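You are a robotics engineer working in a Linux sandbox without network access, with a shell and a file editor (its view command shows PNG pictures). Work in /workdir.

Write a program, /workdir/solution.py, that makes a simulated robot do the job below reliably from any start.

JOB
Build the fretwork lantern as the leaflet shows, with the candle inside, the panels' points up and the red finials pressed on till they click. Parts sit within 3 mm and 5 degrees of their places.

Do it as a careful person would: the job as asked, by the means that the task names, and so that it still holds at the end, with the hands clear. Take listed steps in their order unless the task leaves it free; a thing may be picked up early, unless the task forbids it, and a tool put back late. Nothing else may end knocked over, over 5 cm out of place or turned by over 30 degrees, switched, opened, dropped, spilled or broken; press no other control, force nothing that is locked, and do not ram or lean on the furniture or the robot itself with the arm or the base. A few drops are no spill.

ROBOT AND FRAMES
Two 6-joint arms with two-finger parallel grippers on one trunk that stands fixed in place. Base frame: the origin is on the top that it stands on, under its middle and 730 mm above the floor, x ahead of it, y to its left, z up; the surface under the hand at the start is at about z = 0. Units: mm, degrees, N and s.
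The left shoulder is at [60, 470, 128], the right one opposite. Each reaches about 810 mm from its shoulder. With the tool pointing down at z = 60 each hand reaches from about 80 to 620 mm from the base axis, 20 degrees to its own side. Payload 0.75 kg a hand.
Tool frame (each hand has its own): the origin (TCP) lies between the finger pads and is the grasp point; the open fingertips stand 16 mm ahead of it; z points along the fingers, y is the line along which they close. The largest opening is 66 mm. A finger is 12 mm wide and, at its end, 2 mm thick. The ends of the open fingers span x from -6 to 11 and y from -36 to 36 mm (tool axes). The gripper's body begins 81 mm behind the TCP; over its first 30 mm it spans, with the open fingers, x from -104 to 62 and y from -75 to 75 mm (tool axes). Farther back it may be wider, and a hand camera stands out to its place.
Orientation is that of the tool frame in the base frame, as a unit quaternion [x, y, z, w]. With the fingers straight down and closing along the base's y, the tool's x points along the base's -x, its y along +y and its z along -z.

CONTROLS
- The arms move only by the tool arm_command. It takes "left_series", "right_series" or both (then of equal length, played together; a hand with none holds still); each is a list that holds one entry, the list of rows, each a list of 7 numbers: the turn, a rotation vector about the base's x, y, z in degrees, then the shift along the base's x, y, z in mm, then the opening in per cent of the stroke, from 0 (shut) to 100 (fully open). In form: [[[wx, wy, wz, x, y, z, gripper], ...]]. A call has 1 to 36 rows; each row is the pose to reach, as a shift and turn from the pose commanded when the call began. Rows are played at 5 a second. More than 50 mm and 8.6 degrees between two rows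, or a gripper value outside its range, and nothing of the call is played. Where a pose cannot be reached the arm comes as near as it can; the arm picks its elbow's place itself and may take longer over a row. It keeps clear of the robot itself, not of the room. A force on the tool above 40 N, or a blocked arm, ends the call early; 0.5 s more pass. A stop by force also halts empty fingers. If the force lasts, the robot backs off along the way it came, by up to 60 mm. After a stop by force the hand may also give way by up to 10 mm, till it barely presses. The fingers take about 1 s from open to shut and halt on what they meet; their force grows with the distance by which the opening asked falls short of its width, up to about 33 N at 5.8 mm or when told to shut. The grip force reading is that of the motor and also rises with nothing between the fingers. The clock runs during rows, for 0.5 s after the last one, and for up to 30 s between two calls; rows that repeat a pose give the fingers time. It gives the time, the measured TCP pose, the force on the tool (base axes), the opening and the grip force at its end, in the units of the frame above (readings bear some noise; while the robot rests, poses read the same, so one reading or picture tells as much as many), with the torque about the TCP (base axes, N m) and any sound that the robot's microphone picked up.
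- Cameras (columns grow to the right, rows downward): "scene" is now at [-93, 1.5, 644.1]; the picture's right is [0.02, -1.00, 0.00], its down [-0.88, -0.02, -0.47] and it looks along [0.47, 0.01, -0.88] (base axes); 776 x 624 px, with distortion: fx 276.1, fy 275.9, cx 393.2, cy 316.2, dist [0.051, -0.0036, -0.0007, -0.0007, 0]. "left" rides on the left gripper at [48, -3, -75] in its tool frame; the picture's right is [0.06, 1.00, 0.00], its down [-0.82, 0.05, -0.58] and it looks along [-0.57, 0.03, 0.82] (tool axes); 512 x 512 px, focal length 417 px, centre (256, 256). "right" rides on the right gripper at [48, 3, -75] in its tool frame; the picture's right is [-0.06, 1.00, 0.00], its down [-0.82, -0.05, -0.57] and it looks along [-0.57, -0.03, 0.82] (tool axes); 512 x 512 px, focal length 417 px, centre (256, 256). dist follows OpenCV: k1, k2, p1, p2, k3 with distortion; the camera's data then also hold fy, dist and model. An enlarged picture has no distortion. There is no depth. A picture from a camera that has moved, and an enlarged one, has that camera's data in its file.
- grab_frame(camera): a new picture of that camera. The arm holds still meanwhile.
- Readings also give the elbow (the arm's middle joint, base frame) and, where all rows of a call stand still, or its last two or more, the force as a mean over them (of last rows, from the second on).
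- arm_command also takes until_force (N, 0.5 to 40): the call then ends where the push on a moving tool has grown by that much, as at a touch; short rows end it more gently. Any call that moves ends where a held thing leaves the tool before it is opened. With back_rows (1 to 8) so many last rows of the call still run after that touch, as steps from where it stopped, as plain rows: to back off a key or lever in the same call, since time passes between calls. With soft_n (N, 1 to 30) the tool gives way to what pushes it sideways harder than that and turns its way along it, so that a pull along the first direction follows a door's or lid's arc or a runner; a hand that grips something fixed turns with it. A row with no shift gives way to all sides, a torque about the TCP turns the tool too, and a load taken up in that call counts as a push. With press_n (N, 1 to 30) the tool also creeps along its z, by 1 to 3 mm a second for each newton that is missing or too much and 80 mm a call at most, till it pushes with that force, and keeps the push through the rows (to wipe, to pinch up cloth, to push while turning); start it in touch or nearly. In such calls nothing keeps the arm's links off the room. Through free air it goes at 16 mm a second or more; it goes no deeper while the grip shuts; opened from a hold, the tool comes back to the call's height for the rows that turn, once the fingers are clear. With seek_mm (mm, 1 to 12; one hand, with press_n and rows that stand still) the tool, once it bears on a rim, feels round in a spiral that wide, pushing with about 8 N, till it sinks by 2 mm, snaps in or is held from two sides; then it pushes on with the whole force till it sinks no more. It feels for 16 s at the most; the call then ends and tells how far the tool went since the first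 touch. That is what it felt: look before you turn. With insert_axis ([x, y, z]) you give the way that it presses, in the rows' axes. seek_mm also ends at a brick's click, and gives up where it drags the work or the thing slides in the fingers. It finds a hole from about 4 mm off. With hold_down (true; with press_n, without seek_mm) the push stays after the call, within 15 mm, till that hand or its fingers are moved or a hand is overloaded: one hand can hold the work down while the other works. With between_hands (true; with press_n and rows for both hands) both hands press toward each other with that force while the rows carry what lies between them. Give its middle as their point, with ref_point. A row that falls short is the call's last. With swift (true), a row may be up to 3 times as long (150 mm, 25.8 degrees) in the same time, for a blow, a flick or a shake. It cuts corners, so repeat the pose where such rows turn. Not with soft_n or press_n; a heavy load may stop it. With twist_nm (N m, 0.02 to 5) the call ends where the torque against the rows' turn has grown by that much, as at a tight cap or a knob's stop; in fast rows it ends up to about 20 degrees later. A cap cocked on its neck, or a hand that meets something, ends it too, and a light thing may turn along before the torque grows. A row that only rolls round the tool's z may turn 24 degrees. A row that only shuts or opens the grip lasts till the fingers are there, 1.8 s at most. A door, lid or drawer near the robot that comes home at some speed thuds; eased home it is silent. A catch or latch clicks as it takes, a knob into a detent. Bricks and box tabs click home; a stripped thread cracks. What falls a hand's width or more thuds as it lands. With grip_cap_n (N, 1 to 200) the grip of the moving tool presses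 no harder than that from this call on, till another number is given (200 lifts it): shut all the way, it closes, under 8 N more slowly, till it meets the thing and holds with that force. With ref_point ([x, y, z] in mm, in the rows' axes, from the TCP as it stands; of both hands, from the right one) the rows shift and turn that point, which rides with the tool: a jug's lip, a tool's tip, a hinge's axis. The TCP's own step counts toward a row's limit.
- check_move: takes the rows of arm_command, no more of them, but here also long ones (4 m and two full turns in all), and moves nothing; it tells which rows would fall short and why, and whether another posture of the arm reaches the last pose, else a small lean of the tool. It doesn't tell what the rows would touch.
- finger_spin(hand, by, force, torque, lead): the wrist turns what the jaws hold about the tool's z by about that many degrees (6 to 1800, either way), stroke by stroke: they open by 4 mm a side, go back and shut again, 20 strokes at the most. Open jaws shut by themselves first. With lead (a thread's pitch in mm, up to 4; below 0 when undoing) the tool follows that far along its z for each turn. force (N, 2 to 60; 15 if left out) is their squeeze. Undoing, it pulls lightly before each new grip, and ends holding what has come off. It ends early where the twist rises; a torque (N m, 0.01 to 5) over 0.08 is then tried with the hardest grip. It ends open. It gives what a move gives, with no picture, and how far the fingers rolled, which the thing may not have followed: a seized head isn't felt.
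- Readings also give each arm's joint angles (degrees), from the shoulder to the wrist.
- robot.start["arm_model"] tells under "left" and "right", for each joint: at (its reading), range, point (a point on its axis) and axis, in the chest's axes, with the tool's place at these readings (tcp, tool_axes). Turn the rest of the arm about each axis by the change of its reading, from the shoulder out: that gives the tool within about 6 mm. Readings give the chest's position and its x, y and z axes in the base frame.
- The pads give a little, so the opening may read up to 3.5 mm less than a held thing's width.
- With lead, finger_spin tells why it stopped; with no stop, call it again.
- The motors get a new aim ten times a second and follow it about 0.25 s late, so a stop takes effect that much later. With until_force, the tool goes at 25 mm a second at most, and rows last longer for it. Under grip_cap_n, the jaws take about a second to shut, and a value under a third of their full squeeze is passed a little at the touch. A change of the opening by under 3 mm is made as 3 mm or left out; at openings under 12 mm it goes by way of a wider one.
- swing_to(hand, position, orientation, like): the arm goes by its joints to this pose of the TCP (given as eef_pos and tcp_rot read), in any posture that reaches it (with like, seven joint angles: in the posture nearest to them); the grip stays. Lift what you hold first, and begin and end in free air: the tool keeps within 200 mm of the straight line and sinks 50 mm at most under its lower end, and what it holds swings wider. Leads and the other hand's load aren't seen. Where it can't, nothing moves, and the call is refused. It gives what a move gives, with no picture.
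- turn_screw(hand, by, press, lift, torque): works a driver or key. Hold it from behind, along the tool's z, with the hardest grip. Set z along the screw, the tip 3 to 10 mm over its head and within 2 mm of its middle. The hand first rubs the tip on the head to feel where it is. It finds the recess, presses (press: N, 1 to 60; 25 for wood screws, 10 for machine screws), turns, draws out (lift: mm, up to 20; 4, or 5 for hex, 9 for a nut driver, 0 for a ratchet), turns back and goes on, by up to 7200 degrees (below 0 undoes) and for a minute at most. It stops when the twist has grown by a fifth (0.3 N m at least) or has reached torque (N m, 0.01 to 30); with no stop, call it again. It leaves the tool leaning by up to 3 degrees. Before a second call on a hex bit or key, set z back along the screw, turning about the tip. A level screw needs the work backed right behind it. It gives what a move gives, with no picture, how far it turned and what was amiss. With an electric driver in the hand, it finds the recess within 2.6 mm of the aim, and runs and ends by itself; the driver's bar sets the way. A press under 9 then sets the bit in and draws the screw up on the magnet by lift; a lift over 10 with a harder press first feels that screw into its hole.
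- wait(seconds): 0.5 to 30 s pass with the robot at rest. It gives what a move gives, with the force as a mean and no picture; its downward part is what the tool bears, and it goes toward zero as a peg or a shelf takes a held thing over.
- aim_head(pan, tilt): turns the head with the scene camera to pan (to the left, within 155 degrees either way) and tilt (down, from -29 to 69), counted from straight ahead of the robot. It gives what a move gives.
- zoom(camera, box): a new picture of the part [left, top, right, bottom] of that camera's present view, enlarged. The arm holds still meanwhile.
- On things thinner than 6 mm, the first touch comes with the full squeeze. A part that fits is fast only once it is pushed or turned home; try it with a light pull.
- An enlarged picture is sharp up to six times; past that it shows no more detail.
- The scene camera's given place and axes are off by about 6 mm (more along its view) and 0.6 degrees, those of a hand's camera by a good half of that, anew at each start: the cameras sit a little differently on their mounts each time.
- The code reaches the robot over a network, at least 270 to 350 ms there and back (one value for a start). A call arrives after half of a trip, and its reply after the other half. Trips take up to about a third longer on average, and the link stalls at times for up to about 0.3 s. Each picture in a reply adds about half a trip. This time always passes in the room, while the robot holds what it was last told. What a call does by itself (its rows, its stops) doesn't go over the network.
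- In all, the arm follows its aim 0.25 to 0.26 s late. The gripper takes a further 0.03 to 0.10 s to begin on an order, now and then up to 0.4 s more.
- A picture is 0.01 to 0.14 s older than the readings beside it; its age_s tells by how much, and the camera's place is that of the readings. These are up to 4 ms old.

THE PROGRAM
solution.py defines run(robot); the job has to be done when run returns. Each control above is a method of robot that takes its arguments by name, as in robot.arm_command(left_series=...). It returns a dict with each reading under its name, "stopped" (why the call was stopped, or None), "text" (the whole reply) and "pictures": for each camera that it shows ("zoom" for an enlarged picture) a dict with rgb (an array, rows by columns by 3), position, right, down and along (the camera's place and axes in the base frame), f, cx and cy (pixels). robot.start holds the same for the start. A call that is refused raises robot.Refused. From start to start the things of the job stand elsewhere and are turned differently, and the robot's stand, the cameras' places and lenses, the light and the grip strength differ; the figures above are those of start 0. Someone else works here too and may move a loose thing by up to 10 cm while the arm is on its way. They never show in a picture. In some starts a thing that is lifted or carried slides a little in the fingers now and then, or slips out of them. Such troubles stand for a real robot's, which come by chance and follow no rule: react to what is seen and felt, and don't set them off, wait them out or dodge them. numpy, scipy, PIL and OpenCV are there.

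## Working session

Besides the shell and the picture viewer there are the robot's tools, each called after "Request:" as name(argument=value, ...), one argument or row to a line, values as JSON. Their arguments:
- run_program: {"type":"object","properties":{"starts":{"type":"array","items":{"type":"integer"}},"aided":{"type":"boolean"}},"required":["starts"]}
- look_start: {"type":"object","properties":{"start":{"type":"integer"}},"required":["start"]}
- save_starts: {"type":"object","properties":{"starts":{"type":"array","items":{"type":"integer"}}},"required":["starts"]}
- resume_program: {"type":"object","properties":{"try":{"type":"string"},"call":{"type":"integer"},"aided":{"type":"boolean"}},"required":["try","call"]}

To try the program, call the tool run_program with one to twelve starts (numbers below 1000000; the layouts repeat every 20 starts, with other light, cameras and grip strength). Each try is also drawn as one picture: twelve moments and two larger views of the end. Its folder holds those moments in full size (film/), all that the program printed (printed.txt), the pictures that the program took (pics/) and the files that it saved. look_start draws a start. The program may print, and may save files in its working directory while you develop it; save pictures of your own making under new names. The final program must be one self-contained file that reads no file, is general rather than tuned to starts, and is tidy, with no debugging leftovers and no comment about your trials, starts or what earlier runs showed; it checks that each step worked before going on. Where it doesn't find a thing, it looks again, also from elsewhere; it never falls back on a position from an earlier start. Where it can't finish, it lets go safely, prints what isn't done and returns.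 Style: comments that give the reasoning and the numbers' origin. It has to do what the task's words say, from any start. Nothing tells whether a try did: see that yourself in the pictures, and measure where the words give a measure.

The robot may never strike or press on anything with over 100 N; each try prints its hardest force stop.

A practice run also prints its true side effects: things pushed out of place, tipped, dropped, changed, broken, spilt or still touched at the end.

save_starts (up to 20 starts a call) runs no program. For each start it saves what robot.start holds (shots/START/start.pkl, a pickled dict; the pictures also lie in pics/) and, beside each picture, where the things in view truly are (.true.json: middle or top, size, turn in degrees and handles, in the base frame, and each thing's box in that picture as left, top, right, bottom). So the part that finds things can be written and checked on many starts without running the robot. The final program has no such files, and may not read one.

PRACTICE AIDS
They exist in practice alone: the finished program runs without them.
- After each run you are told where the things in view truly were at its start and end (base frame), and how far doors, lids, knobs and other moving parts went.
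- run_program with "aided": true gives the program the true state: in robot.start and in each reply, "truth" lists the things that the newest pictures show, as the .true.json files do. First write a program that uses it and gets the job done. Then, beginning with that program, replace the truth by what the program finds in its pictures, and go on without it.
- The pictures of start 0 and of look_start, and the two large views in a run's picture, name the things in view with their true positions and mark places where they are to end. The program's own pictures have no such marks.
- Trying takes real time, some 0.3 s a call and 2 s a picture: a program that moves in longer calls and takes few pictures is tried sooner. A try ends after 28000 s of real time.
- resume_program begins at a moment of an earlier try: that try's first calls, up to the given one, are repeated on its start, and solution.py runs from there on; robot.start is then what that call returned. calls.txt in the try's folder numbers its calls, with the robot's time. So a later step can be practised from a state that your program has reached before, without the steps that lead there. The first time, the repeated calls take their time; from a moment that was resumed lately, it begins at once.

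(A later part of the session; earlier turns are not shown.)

```bash
cd /workdir && for s in 2004 2009 2011; do echo == $s; sed -n '/place_foot0/,$p' runs/060_start$s/log.txt | grep -v "settle\|lantern \|! arm" | cut -c1-170; done
```

```text
== 2004
108 275 checkpoint place_foot0
108 275 INJECT finial right 2.8 30 [0. 1. 0.] [390.0, -340.0, 11.0, 90.7, -52.4, 90.7] [ 0.5  -0.87  0.  ]
110 286    seen 1.0 [-0.56  0.01 -1.21  0.29 -0.01  0.  ]
116 297    hold [ 0.47 -0.85 -0.26  0.29  0.02 -0.11] 20.8
122 313    seen 1.0 [-1.78 -0.05  0.05  0.21  0.12  0.  ]
122 313    refound finial 1 0 [391.4, -340.4, 9.7, 90.7, -52.8, 91.1]
122 313 NO INJECTION PLAN
122 313 INJECT finial right 4.5 90 [0. 0. 1.] [58.0, -114.0, 11.0, 41.8, -100.8, 100.8] [ 0. -1.  0.]
125 330    seen 1.0 [ 0.83 -1.84 -0.82  0.2   0.11  0.01]
132 343    hold [-0.06 -0.95  0.88 -0.03  0.19 -0.2 ] 23.2
139 366    seen 0.93 [-3.8  -1.29 -1.27  0.42  0.01 -0.01]
139 366    refound finial 2 1 [53.9, -116.0, 10.7, 70.7, 68.8, -70.0]
148 380    found finial 1 [57.3, -116.4, 10.5, 69.6, 70.5, -68.6]
148 380 RIGHTING
150 394    seen 0.89 [-0.79  0.9  -0.5   0.05  0.   -0.07]
150 394    refound finial 2 1 [56.5, -115.7, 10.2, 68.9, 69.8, -68.6]
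150 394 finial RELAY right 2.9 lean 90 [56.5, -115.7, 10.2, 42.6, -101.0, 101.2] [210.0, -340.0, 11.0, -77.9, 45.0, 0.0]
152 405    seen 0.99 [-2.85 -0.61  0.5   0.19 -0.   -1.34]
159 417    hold [ 0.37 -0.95 -1.37 -0.81 -0.1   0.  ] 23.2
166 436    seen 0.95 [ 2.26 -1.7  -1.34 -0.56  0.32 -0.  ]
166 436    refound finial 2 1 [212.6, -341.2, 9.3, -47.8, 81.7, 46.9]
166 436 finial RELAY right 0.5 lean 75 [212.6, -341.2, 9.3, -47.8, 81.7, 46.9] [390.0, -340.0, 2.3, -15.2, 11.6, 134.1]
168 446    seen 1.0 [ 0.55  0.59 -0.5  -0.3   0.17 -0.17]
174 456    hold [-0.86 -0.7  -0.02  0.1  -1.56  0.27] 20.8
180 472    seen 0.36 [-0.36 -3.64 -0.32  0.19 -0.45  0.  ]
180 472 TROUBLE the finial isn't where it was
190 485    found finial 0 [389.5, -341.8, -0.5, -0.6, -0.8, 0.0]
190 485 finial direct right 1.8 lean 20 [77.4, -181.7, -0.3, -0.3, -0.4, -15.0] [307.2, -19.4, 138.8, 0.0, 0.0, -20.2]
192 496    seen 1.0 [ 0.15  0.29 -1.28  0.02 -0.02  0.  ]
201 513    hold [-0.45 -0.83 -1.02 -0.15 -0.24  0.32] 20.8
203 519 ARRIVED [-0.2  -0.2  -6.17 -0.68  0.31 -0.06]
209 534    seen 1.0 [-0.67 -0.29 -1.69  0.12 -0.07 -0.  ]
209 534 checkpoint through0
209 534 RESULT True
209 534 INJECT cup right 3.2 30 [0. 1. 0.] [110.0, -140.0, 22.8, -111.1, -46.0, -119.3] [0.87 0.5  0.  ]
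211 538    seen 1.0 [-0.56  0.25 -0.39 -0.81  0.52  0.  ]
216 548    hold [ 0.04 -0.62  0.47 -0.51  0.32 -0.35] 44.8
222 564    seen 0.98 [-0.09 -1.51 -0.03  0.68 -1.15 -0.  ]
222 564    refound cup 1 0 [109.7, -141.8, 22.9, -109.7, -45.6, -120.6]
222 564 NO INJECTION PLAN
222 564 INJECT cup right 0.0 75 [0. 1. 0.] [210.0, -340.0, 22.8, -46.7, 80.9, 46.7] [0.5  0.87 0.  ]
225 584    seen 0.88 [ 1.17  1.25 -0.34  0.21 -0.05 -0.06]
230 593    hold [ 0.69 -0.71 -0.13 -0.01  1.92  0.53] 45.2
236 608    seen 0.99 [-3.69  1.45 -0.57  0.93 -0.55  0.01]
236 608    refound cup 2 1 [213.7, -326.1, 23.6, 91.7, 53.2, -89.7]
236 608 NO INJECTION PLAN
236 608 INJECT cup right 0.0 120 [0. 1. 0.] [150.0, -320.0, 22.8, 75.7, -58.1, 58.1] [-0. -1.  0.]
238 619    seen 0.74 [-0.22 -0.25 -2.45 -1.48  0.83  0.31]
244 631    hold [-0.39 -0.55  0.36 -0.21 -0.59  0.19] 44.8
250 643    seen 0.8 [ 2.3  -0.97 -0.85 -0.28  0.02  0.05]
250 643    refound cup 2 1 [153.7, -334.9, 21.5, -69.4, 69.0, 69.6]
250 643 NO INJECTION PLAN
250 643 INJECT cup right 0.1 75 [0. 1. 0.] [110.0, -140.0, 22.8, -12.0, 91.1, 35.2] [0.87 0.5  0.  ]
252 656    seen 0.96 [ 0.23  0.29  0.44  0.26  0.   -0.15]
259 669    hold [-0.77 -0.76 -0.53 -0.19  0.47  0.27] 44.0
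265 682    seen 0.99 [ 1.88 -3.99 -0.23  0.04 -0.05  0.07]
265 682    refound cup 2 1 [123.6, -137.1, 24.1, 110.3, 29.6, -110.4]
273 691    found cup 1 [111.7, -144.1, 22.6, -23.5, 87.4, 23.8]
273 691 RIGHTING
275 704    seen 0.91 [-0.84  0.28 -1.17 -0.62  1.07 -0.14]
275 704    refound cup 2 1 [110.9, -143.8, 21.7, -23.8, 88.7, 23.4]
275 704 cup direct right 2.4 lean 30 [110.9, -143.8, 21.7, -112.1, -46.5, -118.3] [279.9, 39.7, 18.7, 0.0, 0.0, -35.2]
277 716    seen 1.0 [-0.62 -0.42  1.51  0.49 -0.84 -0.06]
283 727    hold [ 0.59 -0.73 -0.07  0.06 -0.37 -0.11] 44.8
286 739 ARRIVED [-1.82 -0.48 -2.68 -0.14  0.79  0.13]
292 753    seen 1.0 [-0.34 -0.39 -0.04 -0.4   0.54 -0.  ]
292 753 checkpoint through0
292 753 RESULT True
292 753 INJECT finial right 2.9 60 [0. 1. 0.] [190.0, -180.0, 11.0, -46.7, 80.9, 46.7] [0.5  0.87 0.  ]
294 762    seen 1.0 [-1.87  0.77 -0.22 -0.01 -0.22  0.  ]
299 772    hold [ 0.07 -0.8  -0.76 -0.03 -0.22 -0.27] 21.6
305 787    seen 1.0 [-4.67  1.93 -0.79 -0.27  0.15 -0.01]
305 787    refound finial 2 1 [185.3, -178.7, 9.3, -46.5, 81.9, 45.8]
305 787 INJECT finial right 2.6 90 [0. 0. 1.] [41.0, -170.0, 11.0, 45.8, -100.5, 103.4] [ 0.07 -1.    0.  ]
307 796    seen 1.0 [ 0.22 -0.12 -0.63 -0.11  0.07  0.33]
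314 808    hold [-0.21 -0.85 -0.66 -0.62 -0.12 -0.08] 23.2
321 827    seen 0.97 [-4.61 -1.03 -0.96  0.26  0.03 -0.01]
321 827    refound finial 2 1 [36.8, -169.7, 10.4, 68.0, 70.7, -67.4]
330 841    found finial 1 [40.7, -170.6, 10.3, 66.9, 70.9, -66.7]
330 841 RIGHTING
332 855    seen 0.81 [-1.14  1.67 -0.64  0.07  0.01  0.94]
332 855    refound finial 2 1 [40.0, -190.8, 10.0, -66.9, 70.0, 67.7]
332 855 finial RELAY right 5.7 lean 90 [40.0, -190.8, 10.0, -86.4, 25.2, 21.6] [130.0, -160.0, 11.0, -83.3, 34.5, -11.8]
334 868    seen 0.71 [ 0.6  -2.9  -1.27 -0.8  -0.03  4.17]
340 879    SLID 0.73 [  0.     1.35   0.66   1.42 -44.88   0.96]
340 879    hold [ -0.33   1.35  -0.48   0.5  -44.85  -0.55] 23.2
341 886 TROUBLE the right arm was stopped: stopped in row 24 (right hand): the force on the tool passed its limit at 57 N (the readings are from after the stop); the comm
350 889    gone roof [346.7, -156.6, 10.4, 0.1, -0.1, -0.1] 0.35422343324250677 192
353 908 ARRIVED [ 2.8  -2.32 -4.01 -0.44  0.02 -0.3 ]
354 916 TROUBLE the right arm was stopped: stopped in row 31 (right hand): the force on the tool passed its limit at 59 N (the readings are from after the stop); the comm
363 918    found roof 0 [345.7, -154.2, 10.6, 0.2, -0.0, 1.2]
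365 932 TROUBLE the right arm was stopped: stopped in row 18 (right hand): the force on the tool passed its limit at 54 N (the readings are from after the stop); the comm
377 948 ARRIVED [ 0.05 -0.51 -0.63 -0.04  0.29  0.48]
378 955 TROUBLE the right arm was stopped: stopped in row 31 (right hand): the force on the tool passed its limit at 63 N (the readings are from after the stop); the comm
389 968 TROUBLE the right arm was stopped: stopped in row 18 (right hand): the force on the tool passed its limit at 56 N (the readings are from after the stop); the comm
401 984    SLID 0.74 [-1.02 -0.93  0.12  1.41 -0.33 45.  ]
401 984 ARRIVED [-2.47 -1.05  1.31  1.53 -0.31 45.25]
407 999    seen 0.65 [-0.74 -1.88 -1.55 -0.9  -0.03  0.  ]
407 999    refound finial 1 1 [39.5, -172.6, 9.1, 68.9, 70.6, -67.8]
407 999 checkpoint through0
407 999 RESULT True
408 1007 END cpu 175.00600844
== 2009
94 246 checkpoint place_foot0
94 246 INJECT finial right 2.1 60 [0. 1. 0.] [170.0, -260.0, 11.0, -46.7, 80.9, 46.7] [0.5  0.87 0.  ]
96 262    seen 0.92 [-1.66  1.46 -0.66  0.06 -0.33  0.  ]
101 271    hold [ 0.25  0.39 -2.37 -0.07 -0.01 -0.11] 20.8
107 286    seen 0.96 [-0.72  0.18 -0.27 -0.52  0.31  0.01]
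107 286    refound finial 2 1 [170.4, -259.9, 9.5, -47.6, 81.8, 46.7]
107 286 INJECT finial right 2.5 90 [0. 0. 1.] [60.0, -170.0, 11.0, -87.8, 23.5, 23.5] [0. 1. 0.]
109 295    seen 0.92 [-0.42  0.53 -0.93 -0.15  0.09 -0.07]
114 303    SLID 1.0 [ 0.91 -0.08  2.55  0.93 -0.5   0.73]
114 303    hold [ 0.1   0.32 -2.28 -0.26  0.07 -0.9 ] 23.2
120 316    seen 1.0 [-0.62 -0.44 -1.18 -0.43  0.   -0.  ]
120 316    refound finial 2 1 [59.7, -170.8, 9.2, -70.2, 69.8, 69.1]
128 323    found finial 1 [60.3, -171.5, 10.4, -70.0, 69.8, 69.4]
128 323 RIGHTING
130 334    seen 0.88 [-1.21  1.35 -0.98  1.11 -0.01 -0.71]
130 334    refound finial 2 1 [59.5, -170.3, 10.2, -68.0, 69.1, 69.0]
130 334 finial RELAY right 3.7 lean 90 [59.5, -170.3, 10.2, -86.7, 24.0, 22.9] [110.0, -300.0, 11.0, -83.3, 34.5, -11.8]
132 344    seen 1.0 [ 0.16 -0.51 -1.35 -0.84 -0.    1.2 ]
137 352    hold [ 0.21  0.37 -1.1  -0.14 -0.02  0.14] 23.2
143 364    seen 1.0 [ 2.19 -1.91 -1.53 -0.56  0.33  0.  ]
143 364    refound finial 2 1 [113.4, -299.4, 9.3, -47.2, 81.5, 46.3]
143 364 finial RELAY right 0.4 lean 75 [113.4, -299.4, 9.3, -47.2, 81.5, 46.3] [330.0, -180.0, 2.3, 6.2, 14.9, -74.5]
145 373    seen 1.0 [-0.41  0.19 -0.43  0.    0.    0.45]
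152 385    SLID 0.86 [ 0.48  0.95 -1.83  4.1  -2.43  0.22]
152 385    hold [-1.36 -0.    2.72  0.28 -4.77 -0.16] 20.8
158 401    seen 0.48 [-2.69  8.87  0.32  0.11 -0.66 -0.  ]
158 401    refound finial 1 0 [328.4, -175.0, -0.7, -0.2, 0.1, 0.0]
158 401 finial direct right 0.3 lean 0 [328.4, -175.0, -0.7, -0.1, 0.2, 60.0] [277.7, -9.5, 138.8, -0.0, -0.0, 69.7]
160 415    seen 1.0 [-0.6   1.52  0.23 -0.81 -0.03  0.  ]
165 423    hold [ 0.57  0.36  0.61 -0.19 -0.31 -0.12] 20.8
167 428 ARRIVED [ 1.38 -1.44  0.7  -0.19  0.35 -0.05]
173 440    seen 1.0 [ 0.34  0.57 -0.18 -0.74 -0.69 -0.  ]
173 440 checkpoint through0
173 440 RESULT True
173 440 INJECT cup right 1.7 60 [0. 1. 0.] [170.0, -260.0, 22.8, -46.7, 80.9, 46.7] [0.5  0.87 0.  ]
175 447    seen 0.85 [-0.02  1.02 -0.25  0.01 -0.84 -0.  ]
182 460    hold [-1.55  0.17 -2.    0.32 -1.64 -0.28] 44.8
188 475    seen 0.84 [-4.87  1.74 -0.98 -0.23  0.15  0.05]
188 475    refound cup 2 1 [164.5, -257.6, 21.8, -46.8, 81.1, 46.7]
188 475 NO INJECTION PLAN
188 475 INJECT cup right 0.0 60 [0. 1. 0.] [210.0, -300.0, 22.8, -23.5, 87.8, 23.5] [0.87 0.5  0.  ]
190 486    seen 0.84 [ 0.31  0.2  -0.28  0.05 -0.03 -0.01]
195 495    hold [ 0.61  0.31 -0.81  0.07  0.49  0.06] 44.3
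201 506    seen 0.9 [-0.56  0.73 -0.98  0.02 -0.04  0.  ]
201 506    refound cup 2 1 [209.3, -298.6, 21.7, -23.5, 87.8, 23.5]
201 506 NO INJECTION PLAN
201 506 INJECT cup right 0.0 75 [0. 1. 0.] [310.0, -160.0, 22.8, -46.7, 80.9, 46.7] [0.5  0.87 0.  ]
203 515    seen 1.0 [ 0.44  0.62  0.09  0.27 -0.47 -0.06]
208 524    hold [ 1.21  0.43 -0.68  0.07  0.42 -0.06] 44.6
214 536    seen 0.98 [ 0.51  0.44 -0.63  0.38 -0.22 -0.  ]
214 536    refound cup 2 1 [316.3, -147.9, 23.8, 91.2, 52.7, -90.3]
214 536 NO INJECTION PLAN
214 536 INJECT cup right 0.1 90 [0. 1. 0.] [430.0, 60.0, 22.8, 80.8, -80.8, 110.4] [ 0.5  -0.87  0.  ]
216 553    seen 0.58 [-0.93  0.03  0.73 -0.38  0.21  1.06]
216 553    refound cup 1 1 [309.2, -159.8, 21.9, -46.7, 80.7, 46.9]
216 553 INJECT cup right 0.0 75 [0. 1. 0.] [290.0, -220.0, 22.8, -23.5, 87.8, 23.5] [0.87 0.5  0.  ]
218 559    seen 0.95 [-0.25 -0.2  -0.15 -0.22  0.12  0.02]
227 575    hold [ 1.68  0.41  0.61 -0.01  0.18  0.23] 44.3
233 587    seen 0.99 [-0.05  0.08 -0.31 -0.02  0.06  0.04]
233 587    refound cup 2 1 [301.7, -212.9, 23.7, 109.6, 29.5, -111.3]
241 595    found cup 1 [290.2, -219.6, 22.6, -23.6, 87.4, 23.7]
241 595 RIGHTING
243 606    seen 0.84 [-0.47  0.01 -0.52 -0.36  0.62 -0.34]
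243 606    refound cup 2 1 [302.1, -212.8, 22.4, 109.9, 28.9, -111.8]
243 606 cup direct right 6.1 lean 51 [302.1, -212.8, 22.4, 107.6, 13.7, -102.2] [250.5, 49.6, 18.7, -0.0, 0.0, 144.7]
246 618    seen 0.61 [ 0.52  1.1  -0.89 -0.15  0.27  0.12]
246 618 TROUBLE the cup isn't where it was
257 639    found cup 1 [290.2, -219.6, 22.6, -23.6, 87.5, 23.7]
259 652    seen 0.78 [-0.46  0.69 -0.32 -0.23  0.41 -0.4 ]
259 652    refound cup 1 1 [289.8, -218.9, 22.3, -23.4, 88.0, 23.3]
259 652 cup direct right 6.0 lean 45 [289.8, -218.9, 22.3, -111.5, -46.0, -119.2] [250.5, 49.6, 18.7, -0.0, -0.0, -50.3]
261 665    seen 0.98 [-0.58 -0.63  0.16  0.28 -0.48 -0.  ]
267 676    hold [ 0.25  0.46 -0.18  0.04 -0.13 -0.03] 44.8
270 688 ARRIVED [-1.11  0.05  2.21  0.3  -0.17  0.15]
277 708    seen 0.98 [-0.73  0.51  0.16  0.3  -0.53  0.  ]
277 708    refound cup 2 1 [288.8, -219.2, 22.7, -23.3, 87.4, 23.5]
277 708 checkpoint through0
277 708 RESULT True
277 708 INJECT finial right 1.7 60 [0. 1. 0.] [150.0, -260.0, 11.0, -46.7, 80.9, 46.7] [0.5  0.87 0.  ]
280 730    seen 1.0 [ 0.32 -2.53 -0.46  0.87  0.58  0.  ]
285 738    hold [-0.48  0.44 -1.65  0.07  0.17  0.25] 21.6
292 755    seen 0.95 [-4.04  1.79 -0.26 -0.21  0.12 -0.  ]
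292 755    refound finial 2 1 [146.0, -258.3, 9.7, -47.0, 81.6, 46.4]
292 755 NO INJECTION PLAN
292 755 INJECT finial right 3.0 90 [0. 0. 1.] [48.0, -161.0, 11.0, -73.8, 51.7, -7.9] [0.64 0.77 0.  ]
294 763    seen 0.94 [-0.23  0.1  -1.   -0.31  0.17  0.5 ]
303 780    SLID 1.0 [ 1.05 -0.23  2.81  0.77 -0.49 -0.88]
303 780    hold [ 0.27  0.24 -3.28 -1.31 -0.07  0.48] 23.2
309 791    seen 1.0 [-0.82 -0.07 -1.48 -0.65  0.55  0.  ]
309 791    refound finial 2 1 [48.1, -159.9, 9.2, -39.8, 84.5, 38.8]
317 799    found finial 1 [48.4, -160.8, 10.6, -38.7, 84.7, 37.9]
317 799 RIGHTING
319 810    seen 0.98 [-0.87  0.91 -0.95 -0.54  0.44  1.93]
319 810    refound finial 2 1 [47.9, -160.1, 10.0, -40.6, 84.2, 40.1]
319 810 finial RELAY right 3.1 lean 90 [47.9, -160.1, 10.0, -75.2, 51.2, -6.5] [150.0, -260.0, 11.0, -77.9, 45.0, 0.0]
321 821    seen 1.0 [-0.04  0.18 -0.9  -0.16  0.13 -1.27]
327 832    hold [ 0.63  0.42 -1.89  0.12  0.07 -0.08] 23.2
333 844    seen 0.93 [-1.04 -0.36 -1.23 -0.48  0.28  0.01]
333 844    refound finial 2 1 [149.2, -260.7, 9.6, -48.3, 81.5, 47.4]
333 844 finial RELAY right 0.7 lean 60 [149.2, -260.7, 9.6, -48.3, 81.5, 47.4] [130.0, -60.0, 0.0, 0.0, 0.0, 180.0]
335 853    seen 1.0 [-0.35  0.07 -0.27  0.08 -0.05 -1.33]
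341 864    hold [ 0.49  0.41 -0.27 -0.04 -0.28 -0.06] 20.8
347 880    seen 0.93 [-0.12  0.64 -0.56 -0.53  0.04 -0.  ]
347 880 finial direct right 1.5 lean 20 [129.6, -59.4, -0.8, -0.5, -0.0, -14.9] [277.7, -9.5, 138.8, -0.0, -0.0, -20.3]
350 890    seen 1.0 [ 1.76  0.17 -1.19 -0.03  0.02 -0.  ]
356 900    hold [ 0.64  0.42 -0.66  0.06  0.08 -0.24] 21.1
358 905 ARRIVED [-0.28 -0.22 -1.87 -0.21  0.09 -0.02]
364 919    seen 1.0 [ 0.02 -0.14 -1.11  0.05 -0.06  0.  ]
364 919 checkpoint through0
364 919 RESULT True
365 923 END cpu 173.719113107
== 2011
82 238 checkpoint place_foot0
82 238 INJECT finial right 1.2 60 [0. 1. 0.] [310.0, -160.0, 11.0, -46.7, 80.9, 46.7] [0.5  0.87 0.  ]
84 252    seen 1.0 [ 0.75 -2.88  0.55  1.09  0.13  0.  ]
89 261    hold [ 0.21 -0.3  -1.63 -0.06 -0.06 -0.06] 21.4
96 279    seen 1.0 [-0.76 -0.73 -0.14 -0.56  0.33 -0.01]
96 279    refound finial 2 1 [312.5, -157.9, 10.3, -46.6, 81.7, 46.0]
104 288    found finial 1 [311.6, -159.1, 10.6, -44.3, 82.8, 43.7]
104 288 RIGHTING
106 304    seen 0.77 [ 0.9   1.64 -0.81 -0.83  0.5   3.38]
106 304    refound finial 2 1 [312.5, -157.4, 9.9, -47.3, 82.2, 46.2]
106 304 finial RELAY right 11.7 lean 56 [312.5, -157.4, 9.9, -47.3, 82.2, 46.2] [350.0, -20.0, 0.0, 0.0, 0.0, 150.0]
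108 315    seen 1.0 [ 0.05 -0.47  0.26  0.08 -0.05 -0.73]
114 326    hold [-0.19 -0.27 -0.69  0.04 -0.66  0.12] 21.1
120 342    seen 1.0 [-1.63 -0.01 -0.87 -0.36 -0.21  0.  ]
120 342 finial direct left 0.6 lean 10 [350.0, -19.5, -0.8, -0.2, -0.4, -60.2] [121.1, 242.4, 138.3, 0.0, -0.1, -130.0]
123 359    seen 0.93 [ 2.48 -1.86  0.05  0.24  0.35 -0.  ]
132 376    hold [ 0.65 -0.06 -1.41 -0.16 -1.34 -0.06] 21.7
134 383 ARRIVED [-0.86 -1.15  1.23 -0.46 -0.12  0.13]
140 400    seen 1.0 [ 0.26 -0.77 -0.5  -0.07  0.24 -0.  ]
140 400 checkpoint through0
140 400 RESULT True
140 400 INJECT cup right 2.3 30 [0. 1. 0.] [270.0, -40.0, 22.8, 108.2, -14.2, 100.8] [ 0.87 -0.5   0.  ]
143 411    seen 0.08 [ 5.86  4.87  0.01 -0.07  0.08  0.  ]
143 411 INJECTION TROUBLE the cup isn't where it was
153 426    found cup 0 [282.7, 18.0, -0.1, -0.1, 0.3, -0.0]
160 426 RIGHTING
162 447    seen 0.96 [ 1.43  0.14  0.31 -0.02 -0.51  0.  ]
162 447    refound cup 2 0 [284.2, 18.1, 0.2, -0.0, -0.3, -0.0]
162 447 cup direct left 1.2 lean 20 [284.2, 18.1, 0.2, 0.2, -0.2, -105.0] [158.4, 189.0, 18.3, -0.1, -0.0, 65.0]
164 458    seen 1.0 [-0.25  0.03  0.23  0.    0.11 -0.  ]
170 469    hold [ 1.29 -0.13  0.27  0.15 -0.19  0.02] 44.3
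173 481 ARRIVED [ 1.01 -2.53  6.62 -1.1  -0.61 -0.26]
179 498    seen 1.0 [ 0.12 -0.08 -0.33  0.02  0.05  0.  ]
179 498 checkpoint through0
179 498 RESULT True
179 498 INJECT finial right 0.5 60 [0. 1. 0.] [290.0, -140.0, 11.0, -23.5, 87.8, 23.5] [0.87 0.5  0.  ]
183 513    seen 0.99 [-1.27  0.05 -0.59 -0.23 -0.3  -0.  ]
192 530    hold [ 0.1  -0.35  0.28  0.03  0.07  0.03] 20.8
199 548    seen 0.96 [-0.39 -0.17 -0.64 -0.12  0.21 -0.  ]
199 548    refound finial 2 1 [289.3, -140.2, 9.6, -23.6, 88.4, 23.3]
207 556    found finial 1 [289.0, -141.2, 10.6, -23.3, 88.5, 23.0]
207 556 RIGHTING
209 567    seen 0.88 [ 0.89  1.76 -1.54  0.65 -1.12  0.48]
209 567    refound finial 2 1 [289.9, -139.6, 9.4, -23.3, 86.9, 23.6]
209 567 finial RELAY right 10.6 lean 51 [289.9, -139.6, 9.4, -23.3, 86.9, 23.6] [330.0, -60.0, 0.0, 0.0, 0.0, 165.0]
211 576    seen 0.99 [-0.77 -0.93 -0.47 -0.15  0.26  0.29]
217 587    hold [ 0.1  -0.37 -1.61  0.13  1.03 -0.19] 21.1
224 605    seen 0.99 [-1.16 -0.22 -0.03 -0.28 -0.22 -0.  ]
224 605 finial direct left 0.6 lean 10 [329.0, -60.3, -0.7, -0.1, -0.3, -60.0] [121.1, 242.4, 138.3, 0.0, -0.1, -130.0]
227 621    seen 0.99 [ 2.49 -1.25  0.22  0.32 -0.06  0.  ]
234 634    hold [ 0.31  0.03 -1.54 -0.13 -1.35  0.01] 20.5
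236 640 ARRIVED [-1.71  0.81  2.52 -1.26  0.57  0.19]
242 656    seen 0.99 [ 0.19 -0.53 -0.42  0.43  0.24  0.  ]
242 656 checkpoint through0
242 656 RESULT True
243 664 END cpu 111.736187682
```

```bash
cd /workdir && sed -n '/find_kit0/,$p' runs/060_start2005/log.txt | grep -v "settle" | head -30 | cut -c1-200
```

```text
59 140 checkpoint find_kit0
59 140 finial ASIDE right 5.1 lean 10 [327.9, 67.6, -0.3, -0.2, -0.7, 75.0] [230.0, -140.0, 0.0, 0.0, 0.0, 60.0]
61 167    seen 0.99 [-0.52 -0.32  1.11  0.21  0.38 -0.  ]
70 184    hold [ 1.29  0.19  1.53  0.33 -0.37  0.05] 21.8
76 198    seen 0.99 [ 0.86 -0.79 -0.54 -0.73 -0.12 -0.  ]
76 198 finial ASIDE right 4.9 lean 0 [259.7, 41.0, -0.3, 0.0, -0.6, -15.0] [270.0, -320.0, 0.0, 0.0, 0.0, 30.0]
78 209    seen 1.0 [-0.91  0.63  0.45  0.45  0.51  0.  ]
87 226    hold [-0.23  0.21  1.03  0.24  0.8   0.  ] 21.8
93 241    seen 1.0 [ 0.52 -0.29 -0.1  -0.28  0.23 -0.  ]
93 241 foot direct left 1.5 lean 20 [107.7, 210.2, 0.1, -0.0, 0.0, 44.4] [300.0, 20.0, 0.0, 0.0, 0.0, 160.0]
96 254    seen 1.0 [ 0.11  0.48  0.46  0.17 -0.08  0.05]
102 265    hold [-1.18 -0.27  0.79  0.21 -0.49 -0.1 ] 39.8
103 271    ! arm_command stopped in row 19 (left hand): the held thing left the tool; the commanded pose is now the measured one ['stopped in row 19 (left hand): the held thing left the tool; the comm
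103 271 TROUBLE the left arm was stopped: stopped in row 19 (left hand): the held thing left the tool; the commanded pose is now the measured one
116 284    gone post [224.7, 127.1, 20.0, 0.0, -0.3, 0.7] 0.21818181818181817 275
116 284    gone post [224.1, 181.3, 20.0, 0.4, -0.3, -89.3] 0.48497854077253216 233
118 324    found post 0 [222.4, 179.5, 19.7, -0.5, -0.2, -86.1]
118 324    found post 10 [214.1, 104.4, 19.1, -9.1, 8.8, 2.3]
135 418 TROUBLE no foot is to be seen
145 430    gone post [222.4, 179.5, 19.7, -0.5, -0.2, -86.1] 0.49557522123893805 226
145 430    gone post [214.1, 104.4, 19.1, -9.1, 8.8, 2.3] 0.254416961130742 283
145 430    found post 8 [302.8, 152.5, 9.7, -34.0, -93.6, -80.5]
149 476    found post 0 [222.7, 180.6, 19.9, -0.4, -0.1, -86.7]
162 556 TROUBLE no foot is to be seen
172 570    gone post [222.7, 180.6, 19.9, -0.4, -0.1, -86.7] 0.49356223175965663 233
174 610    found post 0 [222.7, 180.7, 19.9, -0.3, -0.1, -86.2]
189 699 TROUBLE no foot is to be seen
199 712    gone post [222.7, 180.7, 19.9, -0.3, -0.1, -86.2] 0.48497854077253216 233
201 751    found post 3 [162.9, -11.5, 10.3, 57.6, -75.1, 58.6]
216 844 TROUBLE no foot is to be seen
```

View /workdir/runs/060_start2005/film.png

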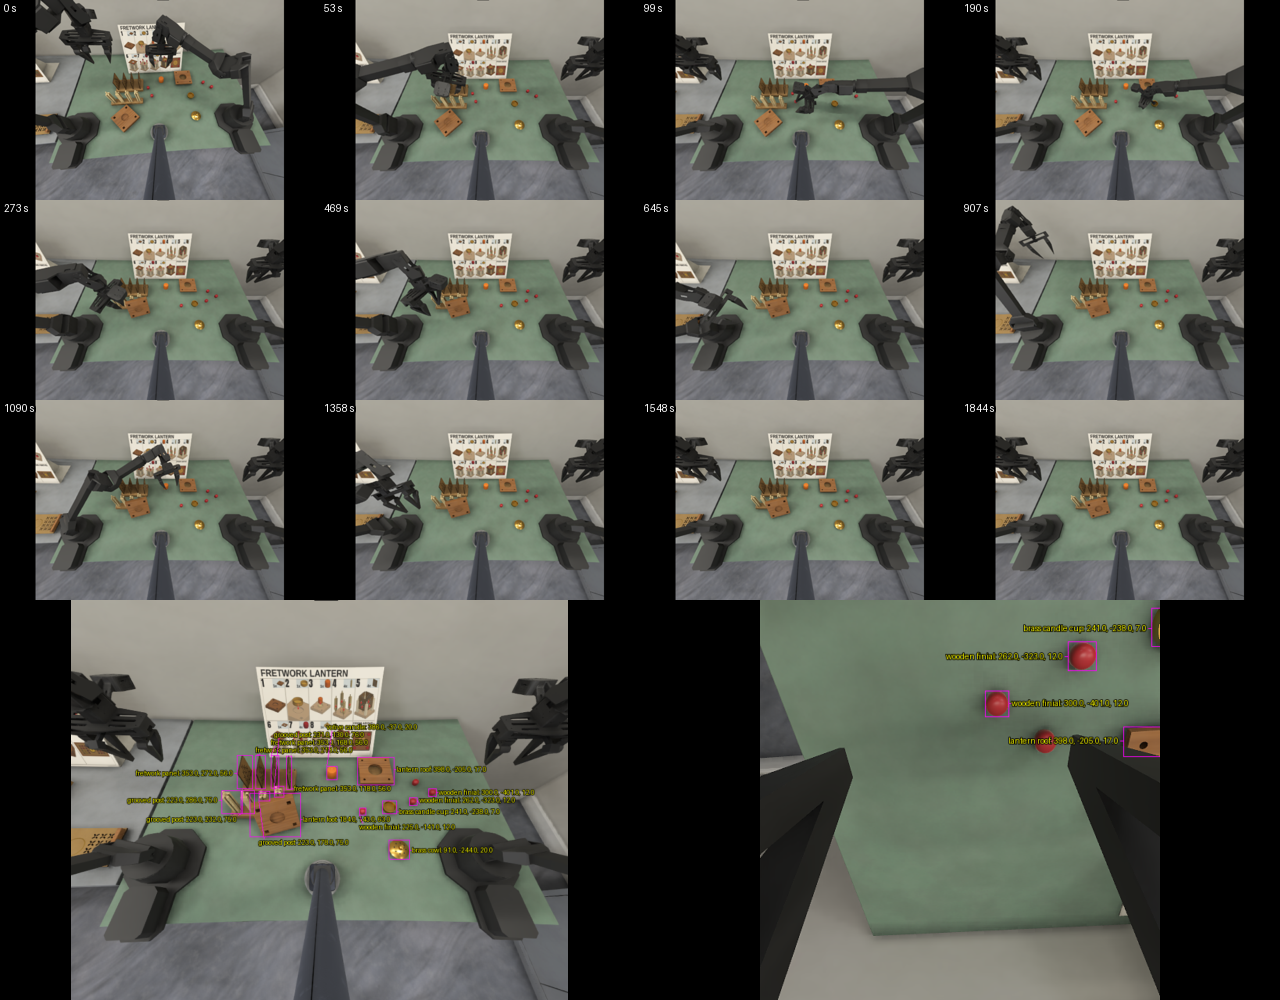

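```bash
cd /workdir && wc -l src/*.py dev/src/*.py 2>/dev/null; ls; ls dev; ls runs | tail -8; df -h . | tail -1
```

```text
   126 src/a_geom.py
   149 src/b_shape.py
   210 src/c_parts.py
   186 src/d_fit.py
   287 src/e_arm.py
    89 src/f_calib.py
   172 src/g_survey.py
   221 src/h_plan.py
   405 src/i_cell.py
   621 src/j_job.py
  2466 total
dev
pics
runs
shots
solution.py
src
start0
__pycache__
build.py
cal0.pkl
common.py
cp.py
crop.py
ed.py
entries.py
final_ctx11a.py
hands.pkl
held.pkl
kin.py
layouts.py
lg
lib0.py
lint.py
load.py
mock.py
mockall
mont.py
own.pkl
plot.py
posts.pkl
resume.txt
src_ctx10
src_ctx11a
src_ctx12
src_ctx13
src_ctx14a
src_ctx8
src_ctx9
stats.py
sum.py
t_body.py
t_det.py
t_fine.py
t_foot.py
t_hand.py
t_head.py
t_inj.py
t_jam.py
t_measure.py
t_one.py
t_ov.py
t_plan.py
t_post.py
t_reach.py
t_refind.py
t_rest.py
t_run.py
t_self.py
t_tiles.py
t_tumble.py
t_waist.py
059_start2008
059_start2009
059_start2010
059_start2011
060_start2004
060_start2005
060_start2009
060_start2011
/dev/vda        252G   37G   45G  46% /
```

```bash
cd /workdir && grep -n -i "stop\|SLID" runs/060_start2004/log.txt | head -40
```

```text
172:340 879    SLID 0.73 [  0.     1.35   0.66   1.42 -44.88   0.96]
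174:341 886    ! arm_command stopped in row 24 (right hand): the force on the tool passed its limit at 57 N (the readings are from after the stop); the commanded pose is now the measured one ['stopped in row 24 (right hand): the force on the tool passed its limit at 57 N (the readings are from after the stop); the commanded pose is now the measured one']
175:341 886 TROUBLE the right arm was stopped: stopped in row 24 (right hand): the force on the tool passed its limit at 57 N (the readings are from after the stop); the commanded pose is now the measured one
179:354 916    ! arm_command stopped in row 31 (right hand): the force on the tool passed its limit at 59 N (the readings are from after the stop); the commanded pose is now the measured one ['stopped in row 31 (right hand): the force on the tool passed its limit at 59 N (the readings are from after the stop); the commanded pose is now the measured one']
180:354 916 TROUBLE the right arm was stopped: stopped in row 31 (right hand): the force on the tool passed its limit at 59 N (the readings are from after the stop); the commanded pose is now the measured one
183:365 932    ! arm_command stopped in row 18 (right hand): the force on the tool passed its limit at 54 N (the readings are from after the stop); the commanded pose is now the measured one ['stopped in row 18 (right hand): the force on the tool passed its limit at 54 N (the readings are from after the stop); the commanded pose is now the measured one']
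184:365 932 TROUBLE the right arm was stopped: stopped in row 18 (right hand): the force on the tool passed its limit at 54 N (the readings are from after the stop); the commanded pose is now the measured one
187:378 955    ! arm_command stopped in row 31 (right hand): the force on the tool passed its limit at 63 N (the readings are from after the stop); the commanded pose is now the measured one ['stopped in row 31 (right hand): the force on the tool passed its limit at 63 N (the readings are from after the stop); the commanded pose is now the measured one']
188:378 955 TROUBLE the right arm was stopped: stopped in row 31 (right hand): the force on the tool passed its limit at 63 N (the readings are from after the stop); the commanded pose is now the measured one
190:389 968    ! arm_command stopped in row 18 (right hand): the force on the tool passed its limit at 56 N (the readings are from after the stop); the commanded pose is now the measured one ['stopped in row 18 (right hand): the force on the tool passed its limit at 56 N (the readings are from after the stop); the commanded pose is now the measured one']
191:389 968 TROUBLE the right arm was stopped: stopped in row 18 (right hand): the force on the tool passed its limit at 56 N (the readings are from after the stop); the commanded pose is now the measured one
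193:401 984    SLID 0.74 [-1.02 -0.93  0.12  1.41 -0.33 45.  ]
```

```bash
cd /workdir && sed -n 150,215p runs/060_start2004/log.txt | cut -c1-260
```

```text
294 762    seen 1.0 [-1.87  0.77 -0.22 -0.01 -0.22  0.  ]
296 768       settle [-0.06  0.39  0.32] [ 0.02 -0.24 -0.15] [ 0.06 -0.21  0.13  0.03 -0.27  0.09]
299 772    hold [ 0.07 -0.8  -0.76 -0.03 -0.22 -0.27] 21.6
305 787    seen 1.0 [-4.67  1.93 -0.79 -0.27  0.15 -0.01]
305 787    refound finial 2 1 [185.3, -178.7, 9.3, -46.5, 81.9, 45.8]
305 787 INJECT finial right 2.6 90 [0. 0. 1.] [41.0, -170.0, 11.0, 45.8, -100.5, 103.4] [ 0.07 -1.    0.  ]
307 796    seen 1.0 [ 0.22 -0.12 -0.63 -0.11  0.07  0.33]
309 801       settle [-1.67 -0.37 -0.57] [-0.27  0.16  0.04] [ 0.22  0.07  0.05 -0.05  0.13  0.26]
310 803       settle [1.49 1.82 1.93] [ 0.3  -0.28 -0.33] [-0.01 -0.19 -0.24 -0.05 -0.07  0.36]
311 805       settle [-0.31  0.23  0.4 ] [ 0.09  0.08 -0.06] [-0.01 -0.06  0.01  0.15  0.03 -0.04]
314 808    hold [-0.21 -0.85 -0.66 -0.62 -0.12 -0.08] 23.2
321 827    seen 0.97 [-4.61 -1.03 -0.96  0.26  0.03 -0.01]
321 827    refound finial 2 1 [36.8, -169.7, 10.4, 68.0, 70.7, -67.4]
330 841    lantern 1.0 249 [ 0.15 -0.11  0.02  0.   -0.01  0.01]
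330 841    found finial 1 [40.7, -170.6, 10.3, 66.9, 70.9, -66.7]
330 841 RIGHTING
332 855    seen 0.81 [-1.14  1.67 -0.64  0.07  0.01  0.94]
332 855    refound finial 2 1 [40.0, -190.8, 10.0, -66.9, 70.0, 67.7]
332 855 finial RELAY right 5.7 lean 90 [40.0, -190.8, 10.0, -86.4, 25.2, 21.6] [130.0, -160.0, 11.0, -83.3, 34.5, -11.8]
334 868    seen 0.71 [ 0.6  -2.9  -1.27 -0.8  -0.03  4.17]
336 873       settle [0.74 0.12 0.97] [ 0.2  -0.15  0.04] [-0.07 -0.25  0.02 -0.13  0.01 -0.01]
337 875       settle [0.1  0.31 0.6 ] [ 0.08 -0.06 -0.04] [ 0.01 -0.12 -0.02 -0.03  0.01  0.09]
340 879    SLID 0.73 [  0.     1.35   0.66   1.42 -44.88   0.96]
340 879    hold [ -0.33   1.35  -0.48   0.5  -44.85  -0.55] 23.2
341 886    ! arm_command stopped in row 24 (right hand): the force on the tool passed its limit at 57 N (the readings are from after the stop); the commanded pose is now the measured one ['stopped in row 24 (right hand): the force on the tool passed its limit 
341 886 TROUBLE the right arm was stopped: stopped in row 24 (right hand): the force on the tool passed its limit at 57 N (the readings are from after the stop); the commanded pose is now the measured one
350 889    lantern 1.0 249 [ 0.15 -0.11  0.02  0.   -0.01  0.01]
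350 889    gone roof [346.7, -156.6, 10.4, 0.1, -0.1, -0.1] 0.35422343324250677 192
353 908 ARRIVED [ 2.8  -2.32 -4.01 -0.44  0.02 -0.3 ]
354 916    ! arm_command stopped in row 31 (right hand): the force on the tool passed its limit at 59 N (the readings are from after the stop); the commanded pose is now the measured one ['stopped in row 31 (right hand): the force on the tool passed its limit 
354 916 TROUBLE the right arm was stopped: stopped in row 31 (right hand): the force on the tool passed its limit at 59 N (the readings are from after the stop); the commanded pose is now the measured one
363 918    lantern 1.0 249 [ 0.15 -0.11  0.02  0.   -0.01  0.01]
363 918    found roof 0 [345.7, -154.2, 10.6, 0.2, -0.0, 1.2]
365 932    ! arm_command stopped in row 18 (right hand): the force on the tool passed its limit at 54 N (the readings are from after the stop); the commanded pose is now the measured one ['stopped in row 18 (right hand): the force on the tool passed its limit 
365 932 TROUBLE the right arm was stopped: stopped in row 18 (right hand): the force on the tool passed its limit at 54 N (the readings are from after the stop); the commanded pose is now the measured one
374 934    lantern 1.0 249 [ 0.15 -0.11  0.02  0.   -0.01  0.01]
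377 948 ARRIVED [ 0.05 -0.51 -0.63 -0.04  0.29  0.48]
378 955    ! arm_command stopped in row 31 (right hand): the force on the tool passed its limit at 63 N (the readings are from after the stop); the commanded pose is now the measured one ['stopped in row 31 (right hand): the force on the tool passed its limit 
378 955 TROUBLE the right arm was stopped: stopped in row 31 (right hand): the force on the tool passed its limit at 63 N (the readings are from after the stop); the commanded pose is now the measured one
387 958    lantern 1.0 249 [ 0.14 -0.11  0.02  0.   -0.01  0.01]
389 968    ! arm_command stopped in row 18 (right hand): the force on the tool passed its limit at 56 N (the readings are from after the stop); the commanded pose is now the measured one ['stopped in row 18 (right hand): the force on the tool passed its limit 
389 968 TROUBLE the right arm was stopped: stopped in row 18 (right hand): the force on the tool passed its limit at 56 N (the readings are from after the stop); the commanded pose is now the measured one
398 971    lantern 1.0 249 [ 0.15 -0.11  0.02  0.   -0.01  0.01]
401 984    SLID 0.74 [-1.02 -0.93  0.12  1.41 -0.33 45.  ]
401 984 ARRIVED [-2.47 -1.05  1.31  1.53 -0.31 45.25]
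407 999    seen 0.65 [-0.74 -1.88 -1.55 -0.9  -0.03  0.  ]
407 999    refound finial 1 1 [39.5, -172.6, 9.1, 68.9, 70.6, -67.8]
407 999 checkpoint through0
407 999 RESULT True
408 1007 END cpu 175.00600844
```

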